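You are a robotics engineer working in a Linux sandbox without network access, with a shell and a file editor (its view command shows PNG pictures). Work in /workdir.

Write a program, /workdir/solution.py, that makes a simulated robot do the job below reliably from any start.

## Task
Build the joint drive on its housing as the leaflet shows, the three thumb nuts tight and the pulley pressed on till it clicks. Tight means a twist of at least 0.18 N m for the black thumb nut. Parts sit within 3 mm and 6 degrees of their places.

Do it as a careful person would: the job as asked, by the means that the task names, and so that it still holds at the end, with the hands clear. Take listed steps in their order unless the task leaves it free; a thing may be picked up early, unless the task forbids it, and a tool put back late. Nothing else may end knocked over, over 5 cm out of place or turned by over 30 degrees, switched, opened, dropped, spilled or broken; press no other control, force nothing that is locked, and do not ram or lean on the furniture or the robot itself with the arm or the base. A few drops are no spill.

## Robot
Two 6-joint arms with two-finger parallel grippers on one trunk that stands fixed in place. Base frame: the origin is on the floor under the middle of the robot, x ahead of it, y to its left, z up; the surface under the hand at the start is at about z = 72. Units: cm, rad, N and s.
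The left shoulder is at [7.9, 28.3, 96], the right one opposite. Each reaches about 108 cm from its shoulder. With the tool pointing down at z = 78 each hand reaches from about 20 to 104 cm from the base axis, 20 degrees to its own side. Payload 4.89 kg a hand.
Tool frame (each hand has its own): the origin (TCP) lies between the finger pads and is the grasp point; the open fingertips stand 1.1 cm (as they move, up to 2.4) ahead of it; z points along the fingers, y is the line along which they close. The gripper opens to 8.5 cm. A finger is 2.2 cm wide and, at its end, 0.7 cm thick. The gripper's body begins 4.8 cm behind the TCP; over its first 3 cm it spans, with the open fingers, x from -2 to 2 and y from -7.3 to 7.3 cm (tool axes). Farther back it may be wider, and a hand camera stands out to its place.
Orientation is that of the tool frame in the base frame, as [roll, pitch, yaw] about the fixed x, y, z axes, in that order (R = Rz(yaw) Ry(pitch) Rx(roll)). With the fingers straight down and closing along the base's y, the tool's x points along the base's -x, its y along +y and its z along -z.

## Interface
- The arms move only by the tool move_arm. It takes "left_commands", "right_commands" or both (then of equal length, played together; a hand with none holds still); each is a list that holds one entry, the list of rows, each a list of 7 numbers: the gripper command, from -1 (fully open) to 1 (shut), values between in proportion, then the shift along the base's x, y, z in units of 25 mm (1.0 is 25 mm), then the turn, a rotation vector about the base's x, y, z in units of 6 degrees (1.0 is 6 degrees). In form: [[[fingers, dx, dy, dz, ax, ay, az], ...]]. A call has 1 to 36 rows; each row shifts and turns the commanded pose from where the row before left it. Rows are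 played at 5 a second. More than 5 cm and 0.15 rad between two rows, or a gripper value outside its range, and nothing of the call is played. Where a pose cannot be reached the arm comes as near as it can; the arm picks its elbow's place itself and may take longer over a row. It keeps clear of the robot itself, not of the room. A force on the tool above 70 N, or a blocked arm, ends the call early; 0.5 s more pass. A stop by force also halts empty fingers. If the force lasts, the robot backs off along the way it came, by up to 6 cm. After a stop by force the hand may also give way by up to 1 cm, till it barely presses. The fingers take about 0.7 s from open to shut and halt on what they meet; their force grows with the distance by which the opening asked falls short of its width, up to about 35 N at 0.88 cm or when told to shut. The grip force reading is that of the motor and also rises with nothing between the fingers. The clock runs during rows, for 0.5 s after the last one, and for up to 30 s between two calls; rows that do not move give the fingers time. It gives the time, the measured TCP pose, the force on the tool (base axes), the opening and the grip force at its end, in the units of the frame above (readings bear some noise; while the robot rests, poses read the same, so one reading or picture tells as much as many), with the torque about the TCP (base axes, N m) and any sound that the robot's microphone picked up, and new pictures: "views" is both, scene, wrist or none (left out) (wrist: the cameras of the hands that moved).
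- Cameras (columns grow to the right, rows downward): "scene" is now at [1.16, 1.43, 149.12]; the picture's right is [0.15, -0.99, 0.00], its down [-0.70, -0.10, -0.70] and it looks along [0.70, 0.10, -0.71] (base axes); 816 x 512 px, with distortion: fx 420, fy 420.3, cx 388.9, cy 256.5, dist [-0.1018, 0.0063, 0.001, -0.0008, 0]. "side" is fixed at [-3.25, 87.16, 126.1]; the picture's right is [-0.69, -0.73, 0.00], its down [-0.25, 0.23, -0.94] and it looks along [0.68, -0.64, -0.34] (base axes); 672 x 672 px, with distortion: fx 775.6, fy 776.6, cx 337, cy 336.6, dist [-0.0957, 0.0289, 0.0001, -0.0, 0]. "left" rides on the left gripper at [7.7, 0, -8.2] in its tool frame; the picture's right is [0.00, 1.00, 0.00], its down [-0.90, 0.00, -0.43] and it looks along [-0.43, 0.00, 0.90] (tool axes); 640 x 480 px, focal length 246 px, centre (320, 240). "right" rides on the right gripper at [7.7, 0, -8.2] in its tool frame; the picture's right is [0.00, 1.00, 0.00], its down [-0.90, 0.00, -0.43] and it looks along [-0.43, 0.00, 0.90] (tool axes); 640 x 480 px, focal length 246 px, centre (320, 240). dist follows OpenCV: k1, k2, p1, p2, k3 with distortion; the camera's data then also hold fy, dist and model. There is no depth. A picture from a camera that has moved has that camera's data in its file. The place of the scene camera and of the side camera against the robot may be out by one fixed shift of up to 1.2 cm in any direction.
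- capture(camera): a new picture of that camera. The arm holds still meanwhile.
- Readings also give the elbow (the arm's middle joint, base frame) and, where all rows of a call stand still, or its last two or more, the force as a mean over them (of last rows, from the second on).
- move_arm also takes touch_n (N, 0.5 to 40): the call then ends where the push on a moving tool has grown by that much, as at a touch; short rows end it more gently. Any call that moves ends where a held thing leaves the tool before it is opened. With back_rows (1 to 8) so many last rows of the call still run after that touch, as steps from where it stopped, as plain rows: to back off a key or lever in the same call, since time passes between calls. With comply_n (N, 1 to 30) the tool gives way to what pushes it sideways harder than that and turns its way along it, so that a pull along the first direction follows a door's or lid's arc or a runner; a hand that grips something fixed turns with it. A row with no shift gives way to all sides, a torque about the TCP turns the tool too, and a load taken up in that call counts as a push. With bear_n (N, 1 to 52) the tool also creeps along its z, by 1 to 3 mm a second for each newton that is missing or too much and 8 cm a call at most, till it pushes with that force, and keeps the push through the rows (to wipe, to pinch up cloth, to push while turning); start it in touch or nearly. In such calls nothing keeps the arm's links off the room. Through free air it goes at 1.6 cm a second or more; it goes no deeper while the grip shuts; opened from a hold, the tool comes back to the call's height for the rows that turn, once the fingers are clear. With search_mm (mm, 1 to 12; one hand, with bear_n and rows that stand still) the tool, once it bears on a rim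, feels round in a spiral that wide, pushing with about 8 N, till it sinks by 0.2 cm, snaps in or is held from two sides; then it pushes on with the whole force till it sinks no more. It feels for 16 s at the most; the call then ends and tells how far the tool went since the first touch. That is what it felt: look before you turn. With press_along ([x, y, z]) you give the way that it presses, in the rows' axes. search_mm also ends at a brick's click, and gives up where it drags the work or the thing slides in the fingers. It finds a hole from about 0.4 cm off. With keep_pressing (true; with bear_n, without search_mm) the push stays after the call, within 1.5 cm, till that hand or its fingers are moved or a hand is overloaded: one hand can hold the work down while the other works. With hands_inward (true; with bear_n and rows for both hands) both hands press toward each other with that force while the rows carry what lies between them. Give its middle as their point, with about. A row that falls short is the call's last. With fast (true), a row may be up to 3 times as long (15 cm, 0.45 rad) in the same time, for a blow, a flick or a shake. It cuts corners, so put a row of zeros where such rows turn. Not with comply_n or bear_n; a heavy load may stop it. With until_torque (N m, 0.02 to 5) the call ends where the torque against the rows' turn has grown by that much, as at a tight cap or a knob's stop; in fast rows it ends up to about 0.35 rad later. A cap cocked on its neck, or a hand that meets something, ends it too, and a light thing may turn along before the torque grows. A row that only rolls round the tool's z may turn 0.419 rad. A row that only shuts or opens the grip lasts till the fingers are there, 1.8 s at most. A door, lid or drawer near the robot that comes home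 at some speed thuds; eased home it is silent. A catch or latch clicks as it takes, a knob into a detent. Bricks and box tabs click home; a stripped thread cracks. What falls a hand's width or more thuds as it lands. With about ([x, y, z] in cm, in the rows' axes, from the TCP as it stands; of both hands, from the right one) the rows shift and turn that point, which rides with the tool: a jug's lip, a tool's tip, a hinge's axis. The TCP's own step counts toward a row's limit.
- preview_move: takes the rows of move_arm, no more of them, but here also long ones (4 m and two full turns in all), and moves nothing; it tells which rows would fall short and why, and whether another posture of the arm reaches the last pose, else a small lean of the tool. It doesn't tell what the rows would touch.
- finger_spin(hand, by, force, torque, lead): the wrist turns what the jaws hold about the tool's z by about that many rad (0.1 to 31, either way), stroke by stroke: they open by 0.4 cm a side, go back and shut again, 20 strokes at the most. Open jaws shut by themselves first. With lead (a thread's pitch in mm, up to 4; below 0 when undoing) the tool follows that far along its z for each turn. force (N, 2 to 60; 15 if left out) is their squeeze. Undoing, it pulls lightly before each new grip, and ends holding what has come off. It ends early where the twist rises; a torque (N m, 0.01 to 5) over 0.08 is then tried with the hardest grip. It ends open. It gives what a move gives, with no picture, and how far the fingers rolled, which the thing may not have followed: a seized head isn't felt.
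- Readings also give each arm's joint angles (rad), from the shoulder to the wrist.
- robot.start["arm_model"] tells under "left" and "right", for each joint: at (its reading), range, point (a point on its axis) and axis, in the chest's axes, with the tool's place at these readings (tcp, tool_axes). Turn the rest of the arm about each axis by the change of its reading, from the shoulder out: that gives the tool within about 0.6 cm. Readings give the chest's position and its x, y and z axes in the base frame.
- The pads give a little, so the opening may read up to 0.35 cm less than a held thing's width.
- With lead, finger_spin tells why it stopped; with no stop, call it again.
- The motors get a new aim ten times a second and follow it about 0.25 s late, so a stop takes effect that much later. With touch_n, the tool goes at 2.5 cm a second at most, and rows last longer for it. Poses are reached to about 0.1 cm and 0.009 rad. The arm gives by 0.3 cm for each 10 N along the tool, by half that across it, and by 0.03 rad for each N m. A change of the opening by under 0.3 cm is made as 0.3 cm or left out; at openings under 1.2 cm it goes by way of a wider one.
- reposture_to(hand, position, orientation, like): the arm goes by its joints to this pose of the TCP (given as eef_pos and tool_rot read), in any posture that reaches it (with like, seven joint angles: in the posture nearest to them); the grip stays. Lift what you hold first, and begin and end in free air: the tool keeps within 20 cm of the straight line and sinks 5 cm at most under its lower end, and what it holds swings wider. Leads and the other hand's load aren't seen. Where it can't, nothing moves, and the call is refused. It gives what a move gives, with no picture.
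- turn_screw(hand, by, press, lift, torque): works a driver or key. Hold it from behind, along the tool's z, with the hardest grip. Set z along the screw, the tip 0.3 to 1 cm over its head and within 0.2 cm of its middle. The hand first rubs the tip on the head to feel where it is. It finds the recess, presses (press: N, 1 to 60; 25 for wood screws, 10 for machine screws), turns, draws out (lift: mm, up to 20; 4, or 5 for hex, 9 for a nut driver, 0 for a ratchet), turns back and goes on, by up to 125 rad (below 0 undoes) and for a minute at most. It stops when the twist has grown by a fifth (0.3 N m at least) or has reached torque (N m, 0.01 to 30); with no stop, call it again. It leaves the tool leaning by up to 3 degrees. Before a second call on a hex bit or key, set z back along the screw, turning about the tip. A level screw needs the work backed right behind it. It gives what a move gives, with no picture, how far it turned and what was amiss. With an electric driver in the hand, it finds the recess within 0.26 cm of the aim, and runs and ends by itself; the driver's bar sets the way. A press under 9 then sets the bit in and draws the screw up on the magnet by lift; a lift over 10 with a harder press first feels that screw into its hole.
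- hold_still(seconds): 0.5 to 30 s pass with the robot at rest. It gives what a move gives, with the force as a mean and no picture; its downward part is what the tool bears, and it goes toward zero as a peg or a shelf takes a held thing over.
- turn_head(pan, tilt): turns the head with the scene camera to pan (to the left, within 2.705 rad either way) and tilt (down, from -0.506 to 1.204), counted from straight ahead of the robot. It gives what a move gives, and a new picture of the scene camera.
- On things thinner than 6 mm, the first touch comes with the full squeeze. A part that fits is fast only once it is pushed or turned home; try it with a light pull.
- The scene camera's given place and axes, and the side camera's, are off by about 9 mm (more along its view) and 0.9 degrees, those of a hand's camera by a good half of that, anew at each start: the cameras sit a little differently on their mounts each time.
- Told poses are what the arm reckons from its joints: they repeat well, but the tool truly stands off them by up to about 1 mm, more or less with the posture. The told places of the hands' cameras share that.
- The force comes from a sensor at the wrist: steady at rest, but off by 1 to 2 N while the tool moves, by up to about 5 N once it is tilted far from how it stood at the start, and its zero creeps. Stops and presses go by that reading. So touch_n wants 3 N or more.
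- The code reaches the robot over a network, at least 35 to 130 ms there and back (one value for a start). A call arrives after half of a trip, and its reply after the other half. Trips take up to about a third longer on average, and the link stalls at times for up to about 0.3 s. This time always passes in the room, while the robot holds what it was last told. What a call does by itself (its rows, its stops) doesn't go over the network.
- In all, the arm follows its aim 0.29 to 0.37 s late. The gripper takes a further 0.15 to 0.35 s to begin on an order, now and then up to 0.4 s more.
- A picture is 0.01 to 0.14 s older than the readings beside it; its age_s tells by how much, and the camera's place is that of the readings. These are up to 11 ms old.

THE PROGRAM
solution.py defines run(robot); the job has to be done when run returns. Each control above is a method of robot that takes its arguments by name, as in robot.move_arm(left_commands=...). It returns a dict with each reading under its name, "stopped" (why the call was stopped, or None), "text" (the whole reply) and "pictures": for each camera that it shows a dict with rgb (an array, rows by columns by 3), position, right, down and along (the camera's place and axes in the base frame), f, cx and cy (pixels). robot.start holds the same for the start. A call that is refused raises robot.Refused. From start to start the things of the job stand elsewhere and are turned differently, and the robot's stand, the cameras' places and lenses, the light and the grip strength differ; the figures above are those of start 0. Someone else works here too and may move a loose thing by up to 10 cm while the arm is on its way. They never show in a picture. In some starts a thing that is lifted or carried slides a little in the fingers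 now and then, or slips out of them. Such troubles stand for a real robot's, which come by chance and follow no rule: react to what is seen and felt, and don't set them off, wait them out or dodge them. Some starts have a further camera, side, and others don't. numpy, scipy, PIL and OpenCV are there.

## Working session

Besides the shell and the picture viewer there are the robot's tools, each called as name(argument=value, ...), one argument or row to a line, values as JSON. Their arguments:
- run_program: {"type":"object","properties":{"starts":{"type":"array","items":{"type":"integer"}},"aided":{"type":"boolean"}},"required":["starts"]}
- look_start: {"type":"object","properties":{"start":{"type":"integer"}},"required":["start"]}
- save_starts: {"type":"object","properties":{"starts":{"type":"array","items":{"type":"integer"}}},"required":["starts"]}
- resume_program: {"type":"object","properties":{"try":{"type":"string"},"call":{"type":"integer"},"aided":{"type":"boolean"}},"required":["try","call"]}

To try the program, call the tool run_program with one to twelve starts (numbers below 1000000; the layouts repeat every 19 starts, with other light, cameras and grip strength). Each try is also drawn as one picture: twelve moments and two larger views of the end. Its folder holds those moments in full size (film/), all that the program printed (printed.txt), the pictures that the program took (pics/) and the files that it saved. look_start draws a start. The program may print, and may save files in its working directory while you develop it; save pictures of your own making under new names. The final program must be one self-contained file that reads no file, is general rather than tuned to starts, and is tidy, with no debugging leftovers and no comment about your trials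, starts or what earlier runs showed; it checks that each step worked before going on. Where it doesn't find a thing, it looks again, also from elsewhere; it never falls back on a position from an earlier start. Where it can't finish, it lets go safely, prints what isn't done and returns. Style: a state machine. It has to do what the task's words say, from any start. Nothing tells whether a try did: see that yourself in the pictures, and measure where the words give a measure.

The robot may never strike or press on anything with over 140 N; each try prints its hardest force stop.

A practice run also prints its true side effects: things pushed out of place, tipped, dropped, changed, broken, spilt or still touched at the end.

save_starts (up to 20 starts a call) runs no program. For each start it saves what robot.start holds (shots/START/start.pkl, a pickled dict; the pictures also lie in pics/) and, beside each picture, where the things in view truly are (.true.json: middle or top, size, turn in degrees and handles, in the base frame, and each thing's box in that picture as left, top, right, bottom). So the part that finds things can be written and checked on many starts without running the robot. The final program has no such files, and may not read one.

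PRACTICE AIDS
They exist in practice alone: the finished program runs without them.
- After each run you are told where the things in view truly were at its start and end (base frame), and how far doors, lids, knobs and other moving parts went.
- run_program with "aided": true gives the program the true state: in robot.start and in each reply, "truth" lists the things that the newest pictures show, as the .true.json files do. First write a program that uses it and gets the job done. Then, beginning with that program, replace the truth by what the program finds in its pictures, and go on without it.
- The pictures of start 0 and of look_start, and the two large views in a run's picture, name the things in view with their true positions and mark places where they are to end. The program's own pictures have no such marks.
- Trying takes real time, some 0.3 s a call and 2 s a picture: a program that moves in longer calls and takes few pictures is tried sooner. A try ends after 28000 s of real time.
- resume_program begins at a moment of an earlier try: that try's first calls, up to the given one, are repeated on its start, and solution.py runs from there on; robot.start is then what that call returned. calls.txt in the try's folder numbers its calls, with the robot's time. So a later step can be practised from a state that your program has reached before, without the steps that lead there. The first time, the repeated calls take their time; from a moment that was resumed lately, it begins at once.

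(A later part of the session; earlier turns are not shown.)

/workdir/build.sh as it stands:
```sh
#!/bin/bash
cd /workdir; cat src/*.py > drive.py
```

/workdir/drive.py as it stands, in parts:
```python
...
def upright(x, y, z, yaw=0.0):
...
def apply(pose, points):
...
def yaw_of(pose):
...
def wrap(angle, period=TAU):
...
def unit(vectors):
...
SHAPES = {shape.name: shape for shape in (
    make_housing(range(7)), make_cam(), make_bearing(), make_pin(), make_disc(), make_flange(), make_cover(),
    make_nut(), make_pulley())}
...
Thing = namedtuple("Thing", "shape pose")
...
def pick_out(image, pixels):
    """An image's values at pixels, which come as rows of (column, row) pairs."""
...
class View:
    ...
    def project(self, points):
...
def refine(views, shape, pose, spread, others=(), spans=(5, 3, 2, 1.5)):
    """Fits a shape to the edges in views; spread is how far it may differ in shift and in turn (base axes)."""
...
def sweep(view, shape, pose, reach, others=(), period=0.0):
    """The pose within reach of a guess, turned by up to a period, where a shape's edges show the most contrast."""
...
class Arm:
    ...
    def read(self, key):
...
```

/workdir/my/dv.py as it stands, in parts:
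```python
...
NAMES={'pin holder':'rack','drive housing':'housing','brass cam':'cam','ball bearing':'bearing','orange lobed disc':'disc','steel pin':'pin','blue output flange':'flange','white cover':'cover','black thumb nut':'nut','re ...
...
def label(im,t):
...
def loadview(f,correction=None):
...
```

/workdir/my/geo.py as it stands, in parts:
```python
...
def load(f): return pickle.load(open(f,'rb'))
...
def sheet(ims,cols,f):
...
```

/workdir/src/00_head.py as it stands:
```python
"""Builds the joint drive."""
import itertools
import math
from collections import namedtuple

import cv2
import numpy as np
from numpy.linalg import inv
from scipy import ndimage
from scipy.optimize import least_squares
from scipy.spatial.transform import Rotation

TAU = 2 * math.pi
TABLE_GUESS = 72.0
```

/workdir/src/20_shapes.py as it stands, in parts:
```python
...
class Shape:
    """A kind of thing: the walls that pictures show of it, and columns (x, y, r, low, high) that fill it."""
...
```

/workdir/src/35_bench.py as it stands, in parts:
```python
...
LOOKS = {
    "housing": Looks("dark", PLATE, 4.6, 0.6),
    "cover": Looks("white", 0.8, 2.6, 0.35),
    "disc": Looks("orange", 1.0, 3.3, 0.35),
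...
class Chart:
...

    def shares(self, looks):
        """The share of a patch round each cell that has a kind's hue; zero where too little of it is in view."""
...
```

View /workdir/my/a.png

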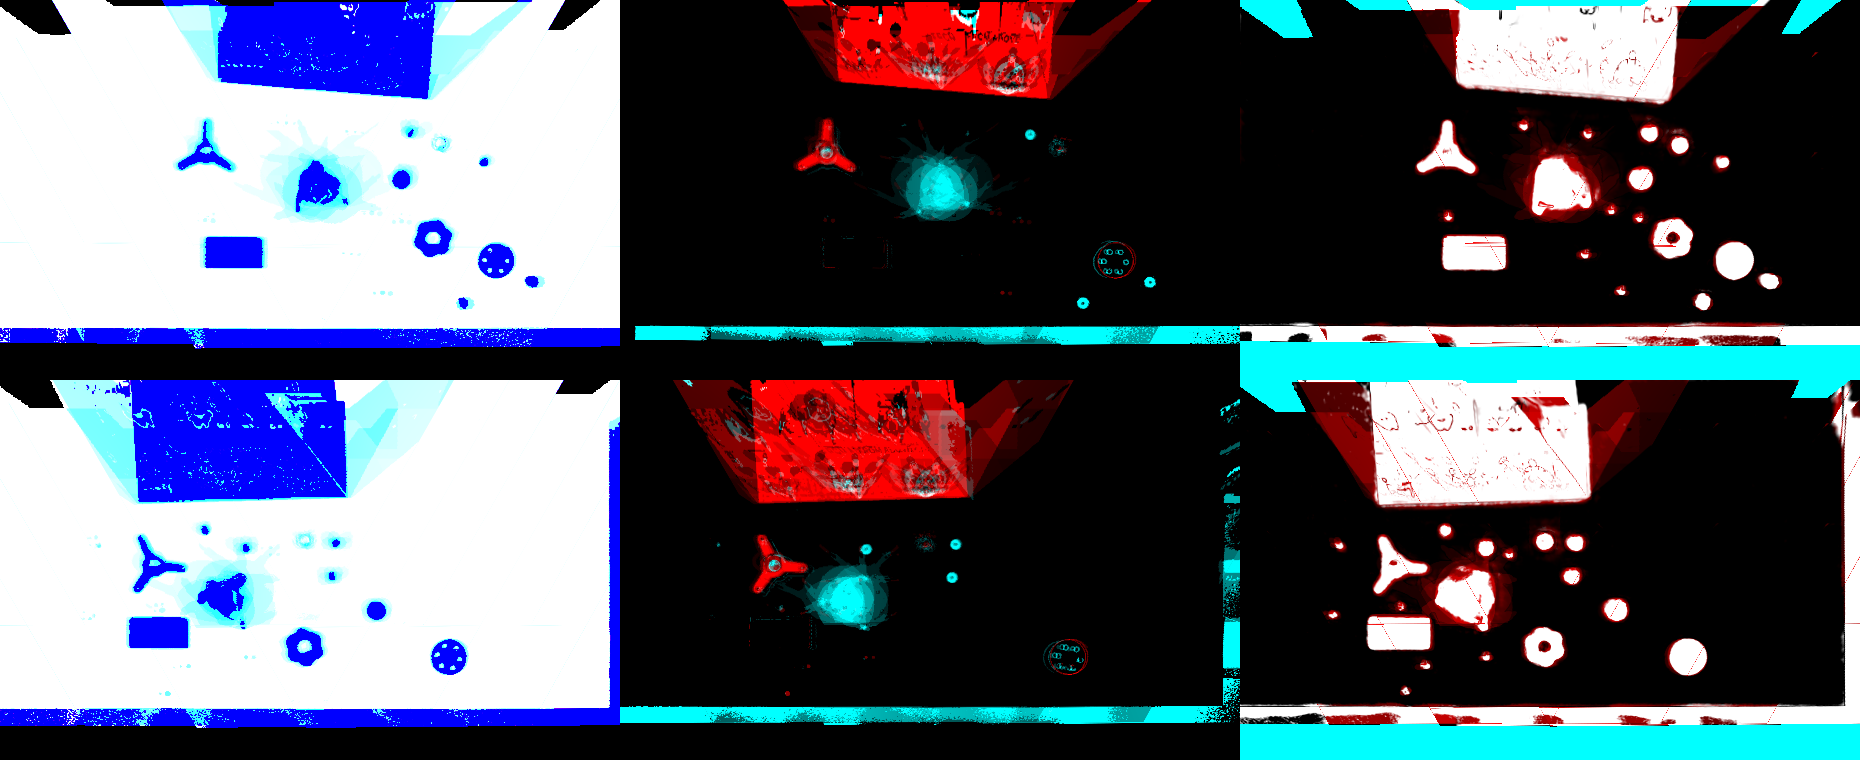

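```bash
cd /workdir; python3 - <<'E'
s=open('src/35_bench.py').read()
s=s[:s.index('    def shares(self, looks):')]+'''    def mean(self, hue, height):
        values, weights = self.layers(hue, height)
        return (values * weights).sum(0) / np.maximum(weights.sum(0), 1e-6)

    def spots(self, looks, allowed):
        """The places where a patch has a kind's hue, the likeliest first."""
        patch = round_patch(looks.radius)
        shares = cv2.filter2D(self.mean(looks.hue, looks.height), -1, patch / patch.sum(), borderType=0)
        ranks = cv2.GaussianBlur(shares, (0, 0), 0.3 / CELL) * (shares > looks.share) * allowed
        while ranks.max() > 0:
            spot = self.cells[np.unravel_index(ranks.argmax(), ranks.shape)]
            ranks[np.linalg.norm(self.cells - spot, axis=-1) < 1.5 * looks.radius + 0.6] = 0
            yield spot

    def showing(self, point):
        """The views that show a point, the nearest first."""
        views = [view for view, mask in zip(self.views, self.masks)
                 if pick_out(mask, view.project(point)[None, None]) > 0.5]
        return sorted(views, key=lambda view: np.linalg.norm(view.eye - point))


def round_patch(radius):
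    return cv2.getStructuringElement(cv2.MORPH_ELLIPSE, (2 * round(radius / CELL) + 1,) * 2)


def largest_region(mask, close, narrowest):
    """The largest piece of a mask once its gaps are closed and its narrow bits are gone."""
    mask = cv2.morphologyEx(mask.astype(np.uint8), cv2.MORPH_CLOSE, round_patch(close / 2))
    labels, count = ndimage.label(cv2.morphologyEx(mask, cv2.MORPH_OPEN, round_patch(narrowest / 2)))
    return labels == 1 + np.bincount(labels.ravel(), minlength=2)[1:].argmax()


def fixture(name, cells, radius, tops):
    """A thing that is no part of the drive, as columns on cells of the bench."""
    return Shape(name, [], np.column_stack(np.broadcast_arrays(*cells.T, radius, 0.0, tops)))


class Bench:
    """What stands on the bench, as far as pictures have shown it."""

    def __init__(self):
        self.level = TABLE_GUESS
        self.outline = None
        self.fixtures = []
        self.housing = None
        self.built = []
        self.loose = []

    def assembly(self):
        if self.housing is None:
            return []
        return [Thing(SHAPES["housing"], self.housing)] + [Thing(s, self.housing @ seat) for s, seat in self.built]

    def things(self, without=None):
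        fixtures = [Thing(shape, upright(0, 0, self.level)) for shape in self.fixtures]
        return fixtures + self.assembly() + [thing for thing in self.loose if thing is not without]

    def inset(self, points):
        """How far points lie inside the bench's outline."""
        return -(np.asarray(points) @ self.outline[:, :2].T + self.outline[:, 2]).max(-1)

    def map_fixtures(self, chart):
        """Finds the bench's outline, the leaflet, which leans back from its foot, and the flat pin rack."""
        top = largest_region(chart.mean("wood", 0) - chart.mean("odd", 0) > 0.6, 0, 3)
        self.outline = ConvexHull(chart.cells[top]).equations
        on_bench = self.inset(chart.cells) > 0
        paper = largest_region((chart.mean("white", 0) > 0.55) & on_bench, 3, 8)
        rack = largest_region((chart.mean("teal", 1.0) > 0.5) & on_bench, 1.5, 3)
        self.fixtures = []
        if paper.any():
            foot = chart.cells[paper][:, 0].min()
            cells = (chart.cells + [1.2, 0])[::8, ::12][paper[::8, ::12]]
            cells = cells[cells[:, 0] < foot + 16]
            self.fixtures.append(fixture("leaflet", cells, 1.7, np.minimum(28, 1 + 2.3 * (cells[:, 0] - foot))))
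        if rack.any():
            corners = cv2.boxPoints(cv2.minAreaRect(chart.cells[rack].astype(np.float32)))
            inner = corners + 0.7 * unit(corners.mean(0) - corners)
            cells = np.linspace(np.linspace(inner[0], inner[1], 9), np.linspace(inner[3], inner[2], 9), 9)
            self.fixtures.append(fixture("rack", cells.reshape(-1, 2), 0.7, 1.1))

    def recognise(self, chart, names):
        """Adds the things of these kinds that the chart shows and that aren't known yet."""
        for thing in self.things():
            chart.hide(thing)
        allowed = self.inset(chart.cells) > 1
        for name in names:
            looks = LOOKS[name]
            for spot in chart.spots(looks, allowed):
                views = chart.showing(np.r_[spot, self.level + looks.height])[:3]
                if not views:
                    continue
                thing, score = self.identify(name, spot, views)
                DEBUG.append((name, spot, thing, score))
                if score > 0.4:
                    self.loose.append(thing)
                    chart.hide(thing)

    def identify(self, name, spot, views):
        shape, others = SHAPES[name], self.things()
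        pose = sweep(views[0], shape, upright(*spot, self.level), 0.9 + 0.2 * shape.radius, others, shape.symmetry)
        fit = refine(views, shape, pose, (1, 1, 0, 0, 0, 0.3), others, spans=(3, 2, 1.5))
        return Thing(shape, fit.pose), fit.score


DEBUG = []
'''
open('src/35_bench.py','w').write(s)
s=open('src/00_head.py').read()
s=s.replace("from scipy.spatial.transform","from scipy.spatial import ConvexHull\nfrom scipy.spatial.transform")
open('src/00_head.py','w').write(s)
E
./build.sh
cat > my/v3.py <<'E'
from dv import *
cal=load('my/cal019.pkl'); ims=[]; errs={}
for d in cal:
    views=[loadview(f,cal[d][h][0] if len(sys.argv)<2 else None) for h in cal[d] for f in sorted(glob.glob(f'{d}/*survey_{h}*'))]
    T=load(d+'/things.pkl'); DEBUG.clear()
    t0=time.time(); b=Bench(); b.level=72.05; ch=Chart(views,b.level,(40,-62),(116,62)); b.map_fixtures(ch); b.recognise(ch,LOOKS)
    print(d,'%.1fs'%(time.time()-t0),{n:sum(t.shape.name==n for t in b.loose) for n in LOOKS})
    for n,spot,th,sc in DEBUG:
        c=[t for t in T if NAMES[t['name']]==n]; 
        if n=='pulley' and not c: errs.setdefault(n,[]).append((0,sc,0)); continue
        t=min(c,key=lambda t:np.linalg.norm(t['centre'][:2]-th.pose[:2,3])); e=np.linalg.norm(t['centre'][:2]-th.pose[:2,3])
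        if e>(2 if n in('cover','housing') else .5): print('   false',n,spot,th.pose[:2,3],'%.2f e%.2f'%(sc,e))
        else: errs.setdefault(n,[]).append((e,sc,math.degrees(wrap(yaw_of(th.pose)-math.radians(t['yaw']),th.shape.symmetry)) if th.shape.symmetry else 0))
    im=np.full((330,480,3),255,np.uint8); P=lambda p:(int(240-p[1]*3.8),int(330-(p[0]-40)*3.8))
    for th in b.things():
        for c in th.shape.columns: cv2.circle(im,P(apply(th.pose,[*c[:2],0])),int(c[2]*3.8),(int(c[4]*9),0,0),1)
    g=ch.cells[::10,::10].reshape(-1,2)
    for p in g[b.inset(g)>0]: cv2.circle(im,P(p),0,(0,200,0))
    ims.append(im)
for n,e in errs.items():
    e=np.array(e); print(n,len(e),'err max %.2f'%e[:,0].max(),'score min %.2f med %.2f'%(e[:,1].min(),np.median(e[:,1])),'yaw',e[:,2].round(0) if n!='pin' else np.sort(e[:,1])[:8])
sheet(ims,4,'my/a.png')
E
python3 my/v3.py
```

```text
runs/019_start19 9.3s {'housing': 1, 'cover': 1, 'disc': 1, 'flange': 1, 'pulley': 1, 'nut': 3, 'cam': 1, 'bearing': 1, 'pin': 64}
   false housing [ 61.6 -58.2] [ 63.692 -59.891] 0.13 e70.28
   false housing [ 76.2 -58.6] [ 76.318 -58.81 ] 0.07 e67.33
   false cover [107.6  20. ] [109.766  18.235] 0.24 e22.87
   false cover [107.4  28. ] [109.92   27.526] 0.30 e18.45
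   false cover [112.   27.6] [113.685  27.861] 0.30 e21.99
   false cover [107.2  15.4] [108.175  13.839] 0.30 e24.88
   false cover [111.2  22.8] [108.805  22.242] 0.32 e19.70
   false cover [113.4  18.6] [115.086  20.395] 0.22 e26.04
   false cover [106.2  11. ] [108.174  12.076] 0.29 e26.26
   false cover [105.2  24. ] [107.651  23.216] 0.29 e18.20
   false cover [110.   31.8] [111.311  33.444] 0.19 e19.02
   false nut [110.2  14. ] [109.921  13.591] 0.35 e19.16
   false nut [108.4  12.6] [109.79   12.714] 0.38 e18.75
   false nut [ 81.8 -58.6] [ 82.139 -58.707] 0.14 e41.97
   false bearing [111.   28.8] [109.76   29.222] 0.07 e71.25
   false bearing [107.8  17.2] [108.917  15.879] 0.06 e60.01
   false bearing [110.4  18.8] [110.058  18.791] 0.04 e62.98
   false bearing [110.  22.] [109.723  22.685] 0.06 e65.86
   false bearing [113.6  17.8] [112.794  16.639] 0.05 e63.12
   false bearing [113.8  27.6] [115.079  28.876] 0.08 e74.03
   false bearing [113.8  20.8] [113.456  22.123] 0.10 e67.71
   false bearing [107.   29.4] [105.845  29.372] 0.07 e69.30
   false bearing [113.6  24.6] [113.147  23.801] 0.09 e68.83
   false bearing [107.   21.8] [105.731  21.821] 0.08 e62.86
   false bearing [106.8  14.2] [108.222  14.379] 0.05 e58.41
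   false bearing [110.6  15.8] [109.007  16.105] 0.10 e60.24
   false bearing [106.8  26.4] [108.049  24.729] 0.07 e66.56
   false bearing [106.6  11.2] [107.776  11.18 ] 0.09 e55.70
   false bearing [110.8  25.8] [110.213  25.036] 0.09 e68.05
   false bearing [83.8 13.2] [82.931 12.144] 0.01 e44.20
   false bearing [114.2  14. ] [113.223  13.395] 0.16 e61.04
   false bearing [105.4  19. ] [105.771  18.119] 0.09 e59.84
   false bearing [109.6  12.8] [109.563  13.749] 0.19 e58.81
   false bearing [83.4  5. ] [83.933  6.208] 0.02 e38.87
   false bearing [114.   30.6] [114.931  31.429] 0.08 e76.00
   false bearing [105.4   8.4] [105.766   9.515] 0.09 e53.12
   false bearing [104.8  24. ] [105.708  24.206] 0.08 e64.83
   false bearing [109.4  31.4] [107.946  31.787] 0.07 e72.45
   false bearing [86.2 11.4] [84.788 11.39 ] 0.00 e44.04
   false bearing [105.2   2. ] [105.83    2.104] 0.08 e47.87
   false bearing [105.4  -9.4] [106.033 -10.221] 0.10 e40.73
   false bearing [105.    5.4] [105.783   5.709] 0.08 e50.34
   false bearing [78.8  4.8] [78.15  5.94] 0.01 e37.02
   false pin [112.   29.6] [112.871  30.436] 0.68 e24.97
   false pin [111.   28.8] [111.764  29.895] 0.35 e23.88
   false pin [110.   18.6] [108.411  19.462] 0.12 e13.90
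   false pin [110.8  19.6] [110.786  20.302] 0.23 e16.29
   false pin [107.2  17. ] [107.924  16.31 ] 0.33 e11.71
   false pin [110.2  22.4] [111.324  23.473] 0.27 e18.74
   false pin [112.4  17. ] [112.658  15.859] 0.32 e15.86
   false pin [114.2  17.4] [114.727  18.253] 0.31 e18.67
   false pin [107.   15.6] [107.596  14.466] 0.46 e10.62
   false pin [114.4  21.2] [114.95   22.259] 0.24 e20.82
   false pin [110.4  27.6] [109.686  26.772] 0.29 e20.13
   false pin [83.8 13. ] [82.774 12.231] 0.00 e10.34
   false pin [109.2  17.6] [109.182  18.504] 0.00 e13.94
   false pin [110.8  17.6] [110.299  16.957] 0.39 e14.11
   false pin [111.   13.6] [110.115  12.916] 1.00 e12.63
   false pin [107.   30.2] [107.596  30.829] 0.20 e21.00
   false pin [109.6  29. ] [109.988  29.906] 0.53 e22.67
   false pin [107.8  18.2] [106.405  19.388] 0.23 e12.37
   false pin [110.2  20.8] [110.784  20.299] 0.23 e16.29
   false pin [112.8  28.6] [114.149  28.539] 0.55 e24.34
   false pin [108.2  16.2] [108.936  15.328] 0.34 e12.19
   false pin [114.2  27. ] [114.926  28.417] 0.38 e24.78
   false pin [110.8  15. ] [111.506  14.892] 0.71 e14.46
   false pin [114.   19.8] [112.943  20.778] 0.21 e18.33
   false pin [83.6  5.2] [83.722  6.423] 0.33 e11.95
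   false pin [112.6  24.8] [111.446  23.904] 0.28 e19.13
   false pin [107.4  21.2] [107.261  20.308] 0.16 e13.63
   false pin [109.   21.8] [109.82   22.238] 0.27 e16.80
   false pin [106.4  26. ] [106.805  26.484] 0.51 e18.31
   false pin [111.4  16.2] [112.646  15.073] 0.52 e15.60
   false pin [106.4  18. ] [105.52   18.829] 0.25 e11.35
   false pin [111.4  23. ] [112.748  22.7  ] 0.14 e19.31
   false pin [106.2  10. ] [105.307  10.539] 0.44 e7.61
   false pin [109.6  23.6] [110.732  23.67 ] 0.34 e18.46
   false pin [111.8  27.8] [110.586  26.83 ] 0.26 e20.72
   false pin [108.8  19.2] [108.955  19.967] 0.22 e14.64
   false pin [114.6  22.6] [113.47   22.467] 0.21 e19.74
   false pin [111.6  18.6] [111.209  17.549] 0.31 e15.19
   false pin [106.   29.4] [106.521  30.857] 0.37 e20.10
   false pin [83. 14.] [82.386 12.99 ] 0.37 e10.06
   false pin [84.8 12.2] [84.02 11.42] 0.00 e9.66
   false pin [106.2  14.6] [107.488  15.323] 0.64 e10.87
   false pin [108.   22.6] [109.145  22.47 ] 0.25 e16.49
   false pin [111.6  20.6] [112.394  20.936] 0.42 e17.97
   false pin [114.4  25. ] [112.919  24.096] 0.19 e20.34
   false pin [113.   26.4] [112.239  27.289] 0.19 e22.13
   false pin [114.8  18.6] [114.997  17.846] 0.17 e18.75
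   false pin [107.   12.2] [106.653  11.372] 0.57 e8.99
   false pin [114.8  13.4] [113.912  12.745] 0.33 e16.35
   false pin [107.2  28.8] [108.485  29.664] 0.23 e21.21
   false pin [106.   16.4] [107.494  15.261] 0.57 e10.85
   false pin [106.6  22.2] [107.526  22.456] 0.33 e15.40
   false pin [82.4  4.6] [82.642  5.743] 0.38 e13.23
   false pin [111.  26.] [110.527  26.162] 0.42 e20.17
   false pin [106.   24.6] [105.993  23.857] 0.47 e15.64
   false pin [106.2  20.6] [107.112  19.836] 0.33 e13.19
   false pin [109.   27.8] [108.043  26.986] 0.31 e19.38
   false pin [108.4  29.6] [109.137  30.027] 0.34 e21.96
   false pin [113.2  18.2] [113.127  16.997] 0.31 e16.70
   false pin [113.6  24. ] [112.955  22.988] 0.24 e19.65
   false pin [112.4  19.6] [112.354  20.939] 0.41 e17.93
   false pin [108.2  24.2] [107.591  24.324] 0.76 e16.92
   false pin [107.6  19.8] [107.12   19.838] 0.34 e13.19
   false pin [108.  31.] [109.181  30.119] 0.24 e22.04
   false pin [110.2  25. ] [109.947  26.049] 0.57 e19.71
   false pin [105.4 -10. ] [104.292 -10.959] 0.30 e22.54
   false pin [105.6  28. ] [106.898  27.135] 0.54 e18.71
   false pin [105.8  19.2] [105.596  19.593] 0.38 e11.97
   false pin [105.4  -8.4] [104.227  -7.782] 0.37 e19.51
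   false pin [105.2   3.2] [106.459   4.517] 0.29 e10.66
   false pin [108.2  26.8] [108.377  26.18 ] 1.00 e18.89
   false pin [84.2  6.4] [83.159  6.4  ] 0.00 e12.43
   false pin [105.4   1. ] [106.09   -0.025] 0.60 e13.54
   false pin [105.6   8.8] [105.452   9.932] 0.29 e7.78
   false pin [113.4  16.2] [112.903  14.905] 0.62 e15.80
   false pin [112.8  23. ] [111.886  22.826] 0.24 e18.73
   false pin [106.  13.] [106.922  12.102] 0.69 e9.34
   false pin [114.8  16.2] [113.515  15.284] 0.36 e16.49
   false pin [113.4  13.4] [112.829  12.313] 0.67 e15.23
   false pin [105.4  -6. ] [106.307  -5.832] 0.62 e18.55
   false pin [105.4  -3.8] [105.593  -3.256] 0.54 e15.95
   false pin [108.6  13.4] [108.573  12.183] 0.76 e10.99
   false pin [78.8  5.4] [78.72   5.579] 0.52 e15.57
   false pin [106.2 -11. ] [105.977 -11.699] 0.38 e23.79
   false pin [105.2   5.4] [103.93    5.013] 0.40 e8.37
   false pin [105.2  17.4] [103.949  17.893] 0.50 e9.60
   false pin [109.8  14.2] [110.304  14.679] 0.81 e13.25
   false pin [105.4  -1.8] [105.8    -2.509] 0.65 e15.41
   false pin [105.  14.] [103.967  13.977] 0.44 e7.12
   false pin [79.8 12.6] [80.764 12.781] 0.62 e11.41
   false pin [105.2  15.4] [103.936  14.202] 0.35 e7.20
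   false pin [84.8  7.6] [84.8  7.6] 0.00 e10.40
   false pin [105.2  26.6] [106.777  25.855] 0.44 e17.75
   false pin [81.   4.8] [81.028  4.754] 0.41 e15.12
   false pin [105.4  21.6] [104.134  22.715] 0.26 e13.72
   false pin [87.4  9.6] [86.454  9.167] 0.46 e8.17
   false pin [84.6  4.4] [85.531  4.851] 0.41 e11.61
   false pin [105.2   6.8] [103.927   7.152] 0.46 e7.12
   false pin [105.   12.2] [106.427  10.858] 0.44 e8.73
   false pin [105.8  30.8] [106.517  30.848] 0.36 e20.10
   false pin [104.8  25.2] [106.118  24.244] 0.59 e16.03
   false pin [104.6  28.8] [103.614  30.261] 0.29 e17.37
   false pin [104.8  20. ] [105.537  19.581] 0.40 e11.92
   false pin [82.2 15. ] [81.455 16.233] 0.53 e8.97
   false pin [104.8  -7.2] [103.963  -7.806] 0.29 e19.44
   false pin [84.4 14.2] [83.546 13.501] 0.23 e8.88
   false pin [108.6  10.6] [109.395  11.668] 0.76 e11.74
   false pin [104.6  23.8] [105.328  22.88 ] 0.80 e14.46
   false pin [85.6 11.2] [84.542 11.2  ] 0.00 e9.20
   false pin [78.8 11.8] [78.854 11.705] 0.57 e12.41
   false pin [82.8 12.2] [82.8 12.2] 0.00 e10.35
   false pin [87.4 11. ] [86.513  9.5  ] 0.35 e7.95
   false pin [104.6   8. ] [103.19    7.909] 0.53 e6.11
   false pin [104.6   2. ] [103.695   1.164] 0.23 e11.18
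   false pin [77.4  6.8] [77.4  6.8] 0.00 e14.13
   false pin [87.4  5.4] [86.328  5.856] 0.55 e10.34
   false pin [104.4  16.4] [103.284  15.708] 0.40 e7.57
   false pin [107.2 -11.8] [108.122 -11.692] 0.47 e24.61
   false pin [77.6  4.8] [77.329  5.68 ] 0.63 e14.17
   false pin [104.4   4.2] [103.385   3.111] 0.33 e9.40
   false pin [106.8  31.6] [107.724  30.741] 0.22 e21.07
   false pin [104.6  -5. ] [105.769  -3.93 ] 0.55 e16.62
   false pin [110.2  31.4] [109.673  30.743] 0.29 e22.77
   false pin [85.6 13.2] [85.261 12.909] 0.20 e8.25
   false pin [83.4  3.8] [82.533  4.866] 0.29 e13.83
   false pin [113.8  31.4] [112.865  30.466] 0.77 e24.99
   false pin [104.2  27.4] [103.216  26.246] 0.35 e14.98
   false pin [112.2 -57.4] [110.972 -57.089] 0.57 e68.98
   false pin [107.6 -58.4] [108.706 -58.581] 0.31 e70.05
   false pin [104.4   9.4] [105.471  10.271] 0.45 e7.78
   false pin [78.  10.8] [78.  10.8] 0.00 e12.28
   false pin [93.6  6. ] [92.545  7.099] 0.56 e6.23
   false pin [89.8  8.6] [90.605  7.603] 0.31 e6.39
   false pin [80.6 -6. ] [79.998 -7.12 ] 0.37 e22.33
   false pin [95.8 -0.2] [95.125 -1.422] 0.36 e12.29
   false pin [73.4 -5.4] [72.751 -5.986] 0.23 e16.63
   false pin [77.6  9.4] [77.6  9.4] 0.00 e12.94
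   false pin [ 78.2 -18. ] [ 77.247 -17.548] 0.38 e28.84
   false pin [93.4  8. ] [92.531  7.043] 0.58 e6.27
   false pin [83.6 -8. ] [83.269 -8.479] 0.36 e23.92
   false pin [ 98.2 -21.6] [ 96.992 -20.243] 0.31 e30.85
   false pin [94.  33.4] [92.899 31.985] 0.38 e12.43
   false pin [89.6 36.4] [89.03  35.917] 0.47 e15.93
runs/019_start20 4.2s {'housing': 1, 'cover': 1, 'disc': 1, 'flange': 1, 'pulley': 1, 'nut': 3, 'cam': 1, 'bearing': 1, 'pin': 29}
   false bearing [81.  1.] [79.861  0.073] 0.01 e27.08
   false bearing [77.   2.2] [77.261  2.13 ] 0.02 e29.80
   false bearing [78.4 -6.6] [78.06  -5.608] 0.01 e22.28
   false bearing [80.8 -4.8] [81.587 -3.367] 0.02 e23.32
   false pin [81.2  1. ] [80.262  0.742] 0.39 e11.04
   false pin [80.   1.6] [79.09   0.993] 0.00 e12.03
   false pin [76.8  2.2] [77.525  1.499] 0.54 e13.37
   false pin [78.6  2. ] [77.55   1.478] 0.55 e13.35
   false pin [82.6  1. ] [81.742  0.212] 0.50 e9.94
   false pin [78.8 -6.2] [77.88  -5.737] 0.49 e7.97
   false pin [80.  -5.4] [79.708 -4.816] 0.00 e9.47
   false pin [80.8 -4.4] [80.8 -4.4] 0.00 e8.60
   false pin [99. 16.] [98.125 16.776] 0.27 e14.00
   false pin [ 96. -22.] [ 94.701 -21.732] 0.31 e15.17
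   false pin [75.6  2.8] [74.931  1.969] 0.31 e13.75
   false pin [81.   2.4] [80.143  1.341] 0.21 e10.92
   false pin [81.8 -3.6] [82.658 -3.807] 0.48 e7.24
   false pin [97.6 -3.4] [98.239 -2.252] 0.62 e10.75
   false pin [83.8  0.4] [83.082 -0.365] 0.30 e9.13
   false pin [76.   1.2] [76.917  1.784] 0.43 e13.88
   false pin [80.   0.2] [80.   0.2] 0.00 e11.50
   false pin [99.4 17.4] [99.643 18.143] 0.48 e15.99
   false pin [99.  14.6] [97.667 15.742] 0.35 e12.89
   false pin [97.6 -0.6] [99.216 -1.742] 0.36 e11.16
   false pin [ 96.2 -19.8] [ 97.275 -18.304] 0.69 e13.56
   false pin [97.6  2.2] [96.926  3.563] 0.30 e6.70
   false pin [77.8  3. ] [78.712  1.675] 0.47 e12.18
   false pin [76.8 -5.8] [77.059 -6.059] 0.85 e7.27
   false pin [77. -8.] [76.132 -7.098] 0.48 e5.92
   false pin [97.2 -4.8] [96.157 -3.546] 0.41 e8.59
   false pin [ 96.2 -17.6] [ 97.253 -18.412] 0.83 e13.63
   false pin [97.8  0.8] [96.629  1.178] 0.35 e7.36
   false pin [75.2 -5.2] [75.288 -4.903] 0.54 e7.71
   false pin [ 96.2 -23.4] [ 96.609 -24.233] 0.41 e18.24
   false pin [ 96.2 -14.6] [ 96.924 -15.817] 0.53 e11.48
   false pin [80.  -6.8] [79.006 -5.972] 0.22 e8.46
   false pin [97.8  3.6] [96.644  3.161] 0.29 e6.54
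   false pin [ 60.4 -42.4] [ 59.511 -42.736] 0.48 e27.75
   false pin [78.6 -7.6] [78.42  -6.524] 0.16 e7.66
   false pin [97.8  5.2] [96.904  5.868] 0.21 e6.55
   false pin [88.6 21.6] [87.079 20.063] 0.26 e14.88
   false pin [ 90.  -18.6] [ 89.538 -19.633] 0.37 e11.86
   false pin [ 71.8 -24. ] [ 71.885 -24.409] 0.38 e6.51
   false pin [ 96.2 -12.6] [ 97.862 -13.087] 1.00 e10.58
   false pin [74.2 -0.6] [74.2 -0.6] 0.00 e11.59
   false pin [84.2 -2.2] [83.21  -2.078] 0.50 e7.93
   false pin [ 69.2 -21. ] [ 68.124 -22.02 ] 0.33 e5.59
   false pin [ 81.6 -16.6] [ 81.085 -16.579] 0.41 e8.66
   false pin [97.8  7. ] [96.995  6.912] 0.23 e6.84
   false pin [98.  9.] [97.432  8.502] 0.30 e7.81
   false pin [74.4 -4.2] [74.4 -4.2] 0.00 e8.25
   false pin [84.4 -0.8] [83.439 -1.761] 0.00 e8.01
   false pin [82.6 18.8] [83.039 19.821] 0.39 e10.85
   false pin [ 65.6 -21.8] [ 65.287 -22.27 ] 0.20 e7.93
   false pin [82.8 22. ] [83.668 21.239] 0.31 e11.51
   false pin [85.  23.6] [85.07 22.52] 0.31 e13.08
   false pin [ 57.  -30.6] [ 56.073 -30.302] 0.34 e15.95
   false pin [ 66.2 -34.2] [ 65.7   -35.045] 0.59 e18.23
runs/019_start23 9.6s {'housing': 1, 'cover': 2, 'disc': 1, 'flange': 1, 'pulley': 1, 'nut': 3, 'cam': 1, 'bearing': 1, 'pin': 61}
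   false housing [ 64.6 -58.6] [ 66.398 -57.045] 0.13 e64.39
   false housing [ 75.8 -58.6] [ 76.842 -59.536] 0.08 e65.22
   false cover [113.4   3.2] [115.25    5.329] 0.22 e49.76
   false cover [103.6   4.8] [103.871   7.2  ] 0.22 e42.41
   false cover [108.8   3. ] [107.772   4.877] 0.15 e46.21
   false cover [113.6   7.8] [113.23    8.717] 0.41 e45.83
   false cover [104.  14.] [104.496  12.106] 0.29 e38.29
   false cover [103.6   9.4] [104.17    9.073] 0.34 e40.84
   false cover [109.    7.6] [108.105   9.381] 0.37 e42.45
   false cover [110.  12.] [108.781   9.758] 0.20 e42.48
   false cover [107.8  42.6] [110.118  41.859] 0.17 e24.14
   false nut [103.2  10.4] [104.053   9.952] 0.20 e17.13
   false nut [103.8  12.6] [103.338  12.754] 0.32 e14.96
   false nut [108.4 -58.6] [109.345 -60.146] 0.25 e55.81
   false nut [107.8  12. ] [106.872  11.836] 0.23 e18.37
   false bearing [104.   12.4] [104.508  11.389] 0.17 e38.09
   false bearing [110.4  12.8] [111.283  11.719] 0.07 e44.46
< truncated lines 265-596 >
...9.81
   false pin [ 79.  -17.4] [ 79.  -17.4] 0.00 e22.32
   false pin [88.2 27.8] [86.989 27.757] 0.33 e14.19
   false pin [99.4  1.4] [98.412  0.077] 0.43 e15.72
   false pin [ 91.2 -16.2] [ 90.387 -16.021] 0.18 e22.57
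   false pin [ 87.4 -10.6] [86.351 -9.824] 0.28 e15.46
   false pin [ 70.  -19.2] [ 69.847 -18.727] 0.40 e17.01
   false pin [ 72.8 -27.2] [ 71.95  -28.196] 0.27 e26.38
   false pin [90.2 26.6] [88.781 25.384] 0.29 e14.26
   false pin [84.8  0. ] [84.431  0.906] 0.23 e4.63
   false pin [ 90.2 -33.4] [ 90.292 -33.224] 0.40 e39.17
   false pin [84.8  1.6] [84.288  1.497] 0.42 e4.03
   false pin [ 79.6 -40.8] [ 79.05  -41.422] 0.26 e41.37
   false pin [ 95.8 -30.6] [ 96.159 -31.979] 0.42 e39.54
runs/019_start27 4.3s {'housing': 1, 'cover': 1, 'disc': 1, 'flange': 1, 'pulley': 1, 'nut': 3, 'cam': 1, 'bearing': 1, 'pin': 37}
   false bearing [96.8  4. ] [97.114  4.562] 0.02 e16.53
   false bearing [94.4 11.6] [95.644 10.625] 0.01 e15.23
   false bearing [97.4 10.8] [96.55 11.12] 0.00 e16.23
   false bearing [93.   2.6] [93.381  3.338] 0.04 e13.16
   false bearing [106.8  32.2] [107.22  32.64] 0.07 e36.68
   false bearing [106.4  29.2] [107.259  29.438] 0.05 e34.56
   false bearing [106.6  26.2] [107.42   25.992] 0.09 e32.58
   false bearing [109.4  34.4] [110.528  32.796] 0.20 e39.23
   false pin [94.4 11.6] [95.231 10.492] 0.00 e8.85
   false pin [96.8  4.2] [97.763  3.698] 0.57 e15.90
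   false pin [97.4 10.8] [96.825  9.938] 0.00 e10.32
   false pin [95.8 11.2] [96.082 10.073] 0.00 e9.72
   false pin [92.8  2.6] [92.833  3.343] 0.62 e14.40
   false pin [98.6 10.2] [98.014  9.321] 0.00 e11.59
   false pin [93.4 12.4] [92.312 11.312] 0.00 e6.62
   false pin [95.8  3.4] [97.064  3.982] 0.61 e15.31
   false pin [94.2  3. ] [94.045  3.087] 0.68 e14.96
   false pin [109.   34.4] [110.137  34.307] 0.63 e16.35
   false pin [107.4  33. ] [106.905  33.512] 0.46 e13.03
   false pin [106.6  26.6] [107.036  26.544] 0.47 e13.34
   false pin [99.4  9.2] [98.803  8.603] 0.00 e12.66
   false pin [106.8  25.2] [107.164  26.548] 0.43 e13.46
   false pin [106.6  32. ] [105.174  33.411] 0.53 e11.30
   false pin [106.8  30.6] [105.294  29.559] 0.41 e11.49
   false pin [106.8  23.6] [107.514  23.097] 0.31 e12.79
   false pin [91.  4.] [91.611  3.695] 0.00 e13.84
   false pin [108.2  -6.4] [106.982  -6.648] 0.29 e29.61
   false pin [107.  20.] [105.749  19.239] 0.39 e10.99
   false pin [106.8  29.2] [108.1    27.522] 0.65 e14.71
   false pin [107.   12.4] [108.402  13.501] 0.66 e15.44
   false pin [106.8  22.2] [107.112  22.416] 0.25 e12.29
   false pin [108.8  -7.6] [108.53   -8.639] 0.32 e32.13
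   false pin [91.2 10.2] [91.805 10.2  ] 0.00 e7.50
   false pin [107.   10.6] [105.524   9.421] 0.42 e15.71
   false pin [107.   18.6] [105.837  18.352] 0.45 e11.25
   false pin [107.   15.8] [105.737  15.939] 0.32 e11.96
   false pin [93.2 11. ] [93.2 11. ] 0.00 e7.29
   false pin [107.   17.2] [105.818  17.953] 0.35 e11.34
   false pin [108.4  -5. ] [106.832  -4.407] 0.37 e27.73
   false pin [92.4 13.2] [91.718 14.254] 0.54 e3.74
   false pin [91.8  1.8] [91.622  3.057] 0.72 e14.47
   false pin [107.    9.2] [106.163   8.916] 0.40 e16.52
   false pin [96.8 12. ] [95.992 12.638] 0.52 e7.89
   false pin [107.   13.8] [107.669  12.793] 0.48 e15.18
   false pin [100.6   6. ] [99.857  7.114] 0.00 e14.46
   false pin [105.6  31.2] [104.215  32.256] 0.35 e10.23
   false pin [95.  10.2] [95.  10.2] 0.00 e8.94
   false pin [107.8  -3.8] [108.709  -2.891] 0.00 e27.59
   false pin [109.8  -8.4] [110.401  -9.49 ] 0.55 e33.94
   false pin [106.2  21. ] [105.137  20.098] 0.40 e10.28
   false pin [90.4  5.2] [90.4  5.2] 0.00 e12.22
   false pin [90.4  9.2] [90.389  8.519] 1.00 e8.91
   false pin [96.4 10. ] [96.4 10. ] 0.00 e9.98
   false pin [105.8  28.4] [104.662  29.577] 0.37 e10.87
   false pin [ 75.2 -25.6] [ 74.252 -25.85 ] 0.26 e40.05
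   false pin [86.  14.6] [84.897 13.84 ] 0.66 e5.16
   false pin [113.4  35. ] [112.783  34.362] 0.50 e18.97
   false pin [107.2   7.8] [106.244   6.348] 0.44 e18.53
   false pin [89.4 -2.4] [88.585 -3.487] 0.44 e20.29
   false pin [85.8 13.2] [85.086 13.895] 0.52 e5.11
   false pin [89.8 -4.2] [88.735 -3.936] 0.51 e20.75
   false pin [76.6 -1.4] [76.061 -1.091] 0.29 e15.26
   false pin [107.2   3.2] [108.743   2.522] 0.48 e23.09
   false pin [107.2   5.4] [106.291   4.132] 0.45 e20.35
runs/019_start30 4.9s {'housing': 1, 'cover': 1, 'disc': 1, 'flange': 1, 'pulley': 1, 'nut': 3, 'cam': 1, 'bearing': 1, 'pin': 30}
   false housing [ 62.6 -58.6] [ 62.348 -58.526] 0.09 e75.88
   false nut [ 78.4 -58.6] [ 79.642 -58.589] 0.11 e53.39
   false nut [ 60.8 -58.6] [ 60.999 -58.577] 0.09 e56.23
   false bearing [74.2 20.8] [74.346 19.642] 0.03 e20.90
   false bearing [74.  12.4] [74.041 13.899] 0.03 e16.14
   false bearing [106.8 -57.8] [107.964 -57.348] 0.02 e63.14
   false pin [74.6 20.4] [73.88  19.441] 0.00 e10.87
   false pin [73.6 21.2] [72.619 21.246] 0.63 e8.77
   false pin [74.  12.6] [73.393 12.766] 0.49 e8.72
   false pin [72.4 12. ] [73.483 12.812] 0.00 e8.67
   false pin [91.8 33.4] [92.823 34.409] 0.34 e12.73
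   false pin [74.8 13.8] [74.8 13.8] 0.00 e8.27
   false pin [107.8 -57.6] [107.085 -56.663] 0.45 e69.84
   false pin [75.4 15.2] [75.4 15.2] 0.00 e8.94
   false pin [93.8 -7.4] [93.808 -7.743] 0.28 e20.49
   false pin [71.  12.2] [71.546 12.473] 0.00 e10.19
   false pin [69. 13.] [69.156 13.146] 1.00 e8.87
   false pin [70.6 20.2] [70.715 20.872] 0.52 e8.84
   false pin [92.6 -6.8] [91.743 -7.475] 0.37 e19.01
   false pin [75.2 19.2] [74.958 18.473] 0.00 e11.94
   false pin [91.4 32. ] [90.671 31.007] 0.43 e13.64
   false pin [92.6 34.4] [92.765 34.36 ] 0.31 e12.72
   false pin [106.4 -57.8] [105.648 -58.171] 0.34 e70.72
   false pin [74.8 21.8] [73.603 22.888] 0.29 e7.57
   false pin [91.4 27.8] [91.75  26.923] 0.54 e17.64
   false pin [91.4 23. ] [90.24  22.062] 0.44 e16.99
   false pin [76.  20.2] [75.444 20.   ] 0.23 e10.98
   false pin [91.4 25.2] [90.226 24.322] 0.49 e18.90
   false pin [77.4 15. ] [76.492 14.092] 0.00 e7.40
   false pin [91.4 20.6] [90.382 20.176] 0.40 e15.56
   false pin [91.4 30. ] [90.702 30.201] 0.44 e14.31
   false pin [91.4 18.4] [90.383 19.208] 0.43 e14.81
   false pin [69.6 19.4] [69.6 19.4] 0.00 e10.32
   false pin [109.2 -57.4] [107.815 -56.667] 0.42 e70.12
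   false pin [91.4 16. ] [90.346 16.692] 0.38 e12.98
   false pin [75.  11.8] [75.219 12.834] 0.49 e7.31
   false pin [91.6 13.2] [92.233 13.874] 0.56 e12.94
   false pin [73.  22.4] [72.128 22.835] 0.51 e7.10
   false pin [91.6 11. ] [91.269 10.402] 0.51 e10.84
   false pin [105. -58.] [103.827 -58.283] 0.37 e70.20
   false pin [91.4 14.6] [92.193 13.839] 0.64 e12.89
   false pin [78.2 17.4] [78.666 17.291] 0.28 e9.51
   false pin [91.6  9.2] [91.288  9.719] 0.69 e10.73
   false pin [91.8 -5.8] [91.011 -4.927] 0.36 e16.54
   false pin [67.8 12.4] [69.169 13.135] 0.91 e8.89
   false pin [91.6  6.2] [90.671  6.881] 0.27 e10.03
   false pin [91.6  3.6] [92.583  3.6  ] 0.00 e12.67
   false pin [84.2 -4. ] [82.979 -3.838] 0.46 e12.06
   false pin [ 71.4 -11.6] [ 71.731 -12.249] 0.21 e22.15
   false pin [91.6 -3.6] [90.952 -4.394] 0.21 e16.08
   false pin [83.6 13.4] [82.274 14.246] 0.76 e6.44
   false pin [91.6  7.8] [91.082  6.987] 0.32 e10.43
   false pin [91.6 -1. ] [92.485 -0.272] 0.42 e14.40
   false pin [84.4 -6.4] [83.665 -5.558] 0.40 e13.88
   false pin [77.8 -5.6] [77.046 -4.73 ] 0.36 e13.24
   false pin [68.8 18.4] [68.8 18.4] 0.00 e10.29
   false pin [77.2 33.6] [77.692 33.331] 0.24 e8.24
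runs/019_start34 4.2s {'housing': 1, 'cover': 1, 'disc': 1, 'flange': 1, 'pulley': 1, 'nut': 3, 'cam': 1, 'bearing': 0, 'pin': 29}
   false bearing [75.6 -1.2] [75.295 -1.615] 0.03 e24.11
   false pin [75.8 -1.4] [74.554 -2.221] 0.87 e10.11
   false pin [ 86.6 -23.2] [ 87.506 -22.977] 0.42 e16.80
   false pin [74.4 -1. ] [74.4 -1. ] 0.00 e8.96
   false pin [74.2 -9. ] [73.115 -8.186] 0.00 e13.38
   false pin [ 86. -22.] [ 85.401 -22.995] 0.60 e17.04
   false pin [95. 19.] [94.667 19.473] 0.32 e19.36
   false pin [73. -1.] [73.085 -0.959] 0.59 e8.35
   false pin [77.  -0.8] [78.108 -1.333] 0.34 e6.59
   false pin [71.6 -1.2] [71.715 -1.271] 0.61 e8.25
   false pin [75.2 -8.2] [74.106 -7.106] 0.00 e11.99
   false pin [94.4 13.6] [95.456 13.198] 0.58 e14.97
   false pin [94.4 15. ] [93.714 13.962] 0.48 e14.32
   false pin [94.4 16.4] [93.107 17.432] 0.32 e16.80
   false pin [ 92.8 -20.2] [ 91.718 -19.746] 0.28 e13.97
   false pin [94.4 17.8] [93.101 17.525] 0.31 e16.88
   false pin [ 93.  -21.6] [ 92.375 -21.51 ] 0.35 e15.84
   false pin [76.  -2.8] [76.326 -3.777] 0.00 e8.68
   false pin [95.8 20. ] [94.681 19.476] 0.32 e19.37
   false pin [94.  12.2] [94.637 12.108] 0.51 e13.63
   false pin [71.6 -8.6] [71.358 -8.424] 0.77 e13.74
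   false pin [78. -5.] [78.349 -4.709] 0.52 e7.12
   false pin [ 86.8 -15.6] [ 86.136 -16.484] 0.22 e10.51
   false pin [76.  -7.2] [76.  -7.2] 0.00 e10.40
   false pin [ 93.  -17.8] [ 94.082 -16.96 ] 0.78 e12.21
   false pin [76.8 -6.2] [76.8 -6.2] 0.00 e9.19
   false pin [70.6 -2. ] [70.752 -1.756] 0.49 e8.59
   false pin [ 93.  -15.6] [ 93.744 -14.979] 0.68 e10.33
   false pin [ 86.8 -21. ] [ 87.471 -21.684] 0.44 e15.51
   false pin [78.4 -1. ] [78.296 -1.383] 0.41 e6.41
   false pin [ 61.  -12.2] [ 59.888 -12.88 ] 0.31 e11.88
   false pin [ 93.  -13.4] [ 93.682 -14.366] 0.53 e9.78
   false pin [ 57.4 -27.8] [ 57.415 -28.428] 0.33 e27.53
   false pin [75.2  0. ] [74.453 -1.09 ] 0.39 e9.06
   false pin [ 93. -11.] [ 94.289 -11.112] 0.88 e7.75
   false pin [ 71.  -15.4] [ 71.461 -16.056] 0.33 e19.04
   false pin [ 74.  -10.4] [ 73.584 -10.055] 0.33 e14.03
   false pin [ 93.8 -22.6] [ 92.78  -21.865] 0.27 e16.29
   false pin [ 59.  -28.6] [ 58.461 -28.853] 0.50 e27.89
   false pin [81.4 19.6] [79.912 19.252] 0.39 e15.92
   false pin [ 77.4 -32.2] [ 76.676 -32.777] 0.40 e29.01
   false pin [89.8  1. ] [88.609  0.744] 0.30 e4.51
   false pin [69.4 -0.8] [69.617 -1.939] 0.28 e8.75
   false pin [82.6 19. ] [81.385 17.679] 0.36 e15.01
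   false pin [93.2 -5.6] [92.345 -5.297] 0.42 e4.14
   false pin [79.4 -2.8] [78.47  -1.606] 0.47 e6.23
   false pin [93.2 -8.8] [92.782 -8.536] 0.42 e5.05
   false pin [93.2 -4. ] [92.274 -4.627] 0.35 e4.27
   false pin [69.8 -6.4] [69.8 -6.4] 0.00 e11.36
   false pin [75.4 18.6] [75.826 18.583] 0.29 e13.14
   false pin [ 54.  -28.2] [ 54.227 -28.79 ] 0.22 e28.34
   false pin [79.4 22.2] [78.561 21.65 ] 0.35 e17.14
   false pin [ 59.6 -31.4] [ 59.28  -31.475] 0.28 e30.48
runs/019_start36 4.8s {'housing': 1, 'cover': 1, 'disc': 1, 'flange': 1, 'pulley': 1, 'nut': 3, 'cam': 1, 'bearing': 1, 'pin': 33}
   false housing [ 64.6 -58.4] [ 63.949 -59.473] 0.11 e66.58
   false nut [ 62.2 -58.6] [ 63.166 -58.48 ] 0.09 e52.70
   false bearing [78.4  1. ] [79.022  1.631] 0.04 e14.55
   false bearing [80.8  9.8] [79.37   8.161] 0.11 e18.40
   false pin [78.6  1.2] [78.415  1.256] 0.39 e15.14
   false pin [80.6 10.2] [79.5   10.931] 0.42 e5.56
   false pin [76.8  9.2] [77.74   9.321] 0.58 e7.12
   false pin [77.2  1. ] [77.433  1.253] 0.59 e15.18
   false pin [79.4  2.2] [77.958  1.908] 0.48 e14.50
   false pin [102.2   1.2] [101.006   2.22 ] 0.46 e26.60
   false pin [102.2   2.6] [101.084   3.6  ] 0.29 e25.96
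   false pin [102.2   9.6] [101.249  10.467] 0.42 e23.51
   false pin [102.2   4. ] [103.454   5.335] 0.60 e27.30
   false pin [102.2   5.4] [102.51   5.17] 0.67 e26.51
   false pin [102.2  15.4] [101.035  16.225] 0.34 e22.54
   false pin [110.  -57.2] [109.722 -56.482] 0.36 e79.29
   false pin [73.4  3.4] [74.414  2.742] 0.57 e14.26
   false pin [80.2  3.2] [80.2  3.2] 0.00 e13.31
   false pin [101.6   0. ] [100.4    -0.176] 0.31 e27.47
   false pin [80.2  8.8] [79.384  7.711] 0.00 e8.73
   false pin [101.8 -15.8] [101.195 -16.037] 0.19 e39.59
   false pin [102.4  11. ] [101.431  11.666] 0.28 e23.41
   false pin [75.8  1.4] [76.047  1.624] 0.57 e14.98
   false pin [102.2   7.4] [103.551   6.52 ] 0.72 e26.93
   false pin [75.6  8.6] [75.539  8.411] 0.70 e8.52
   false pin [102.2  12.4] [101.223  11.24 ] 0.61 e23.30
   false pin [102.4  17.2] [102.897  18.183] 0.66 e24.23
   false pin [102.2  14. ] [100.857  15.228] 0.31 e22.39
   false pin [102.4  20.6] [101.112  20.329] 0.28 e21.96
   false pin [81.6  9.4] [80.747  8.931] 0.32 e7.80
   false pin [79.4  0.2] [80.484 -0.016] 0.40 e16.54
   false pin [83.   7.2] [81.94   6.215] 0.19 e10.75
   false pin [82.4  5. ] [81.537  5.288] 0.00 e11.52
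   false pin [101.2 -14.6] [100.339 -14.629] 0.44 e37.94
   false pin [80.2  7.4] [80.2  7.4] 0.00 e9.16
   false pin [102.4  22. ] [101.26   23.361] 0.35 e21.64
   false pin [102.4  19.2] [103.021  18.201] 0.79 e24.35
   false pin [83.4  5.8] [82.523  5.405] 0.21 e11.71
   false pin [111.8 -56.8] [110.641 -56.622] 0.47 e79.78
   false pin [108.6 -57.4] [107.461 -56.604] 0.38 e78.54
   false pin [101.  -13.2] [ 99.889 -12.008] 0.36 e35.56
   false pin [102.6  23.4] [101.606  22.316] 0.40 e22.09
   false pin [ 87.4 -25.4] [ 87.177 -26.005] 0.41 e43.28
   false pin [102.6  24.8] [101.818  24.704] 0.38 e22.12
   false pin [82.4  8.4] [81.186  7.459] 0.38 e9.34
   false pin [ 91.  -25.4] [ 90.165 -26.334] 0.20 e44.30
   false pin [74.6  7.8] [74.904  8.23 ] 0.92 e8.93
   false pin [103.4  25.8] [102.924  27.07 ] 0.20 e23.30
   false pin [101.  -11.8] [100.384 -10.583] 0.42 e34.74
   false pin [92.6 16. ] [91.89  15.248] 0.44 e13.44
   false pin [103.  -16.4] [101.734 -16.454] 0.32 e40.24
   false pin [ 73.4 -16.6] [ 73.49  -17.666] 0.34 e32.27
   false pin [86.2 19.6] [85.218 18.931] 0.50 e7.18
   false pin [82.4  0.6] [81.696  1.539] 0.00 e15.20
   false pin [82.4  2.8] [81.757  3.443] 0.00 e13.36
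   false pin [72.6  4.4] [72.6    3.491] 0.00 e14.19
   false pin [92.  30.6] [91.362 30.851] 0.43 e12.96
   false pin [87.  33.2] [87.807 33.436] 0.39 e11.56
   false pin [86.2 18.2] [85.193 19.21 ] 0.50 e7.26
   false pin [ 92.2 -26. ] [ 91.13  -26.922] 0.33 e45.13
   false pin [93.  13.8] [92.039 14.965] 0.54 e13.61
   false pin [89.6 35.4] [88.919 34.703] 0.35 e13.24
   false pin [71.6  5.2] [70.316  4.288] 0.47 e12.73
   false pin [92.6 29.4] [91.115 28.212] 0.34 e11.81
housing 8 err max 0.81 score min 0.78 med 0.90 yaw [-0.  0. -0. -1.  0. -0.  1. -0.]
cover 8 err max 1.52 score min 0.81 med 0.85 yaw [-1. -1.  0. -1. -0. -0. -0. -0.]
disc 8 err max 0.27 score min 0.67 med 0.85 yaw [-0. -1.  1. -1. -1.  0. -0. -0.]
flange 8 err max 0.21 score min 0.72 med 0.83 yaw [-0.  0.  0.  0. -0.  1.  0.  0.]
pulley 8 err max 0.00 score min 0.47 med 0.79 yaw [0. 0. 0. 0. 0. 0. 0. 0.]
nut 24 err max 0.31 score min 0.65 med 0.87 yaw [-1.  1. -2.  0. -2. -3.  1. -2. -3.  1.  1.  0. -1.  4.  3.  1. -2.  1. -1.  4. -1. -1. -1.  3.]
cam 8 err max 0.18 score min 0.49 med 0.76 yaw [-15.  18.  30.  26.   2.  52.  18. -25.]
bearing 8 err max 0.13 score min 0.32 med 0.61 yaw [0. 0. 0. 0. 0. 0. 0. 0.]
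pin 55 err max 0.28 score min 0.58 med 0.87 yaw [0.581 0.589 0.645 0.651 0.672 0.673 0.698 0.711]
```

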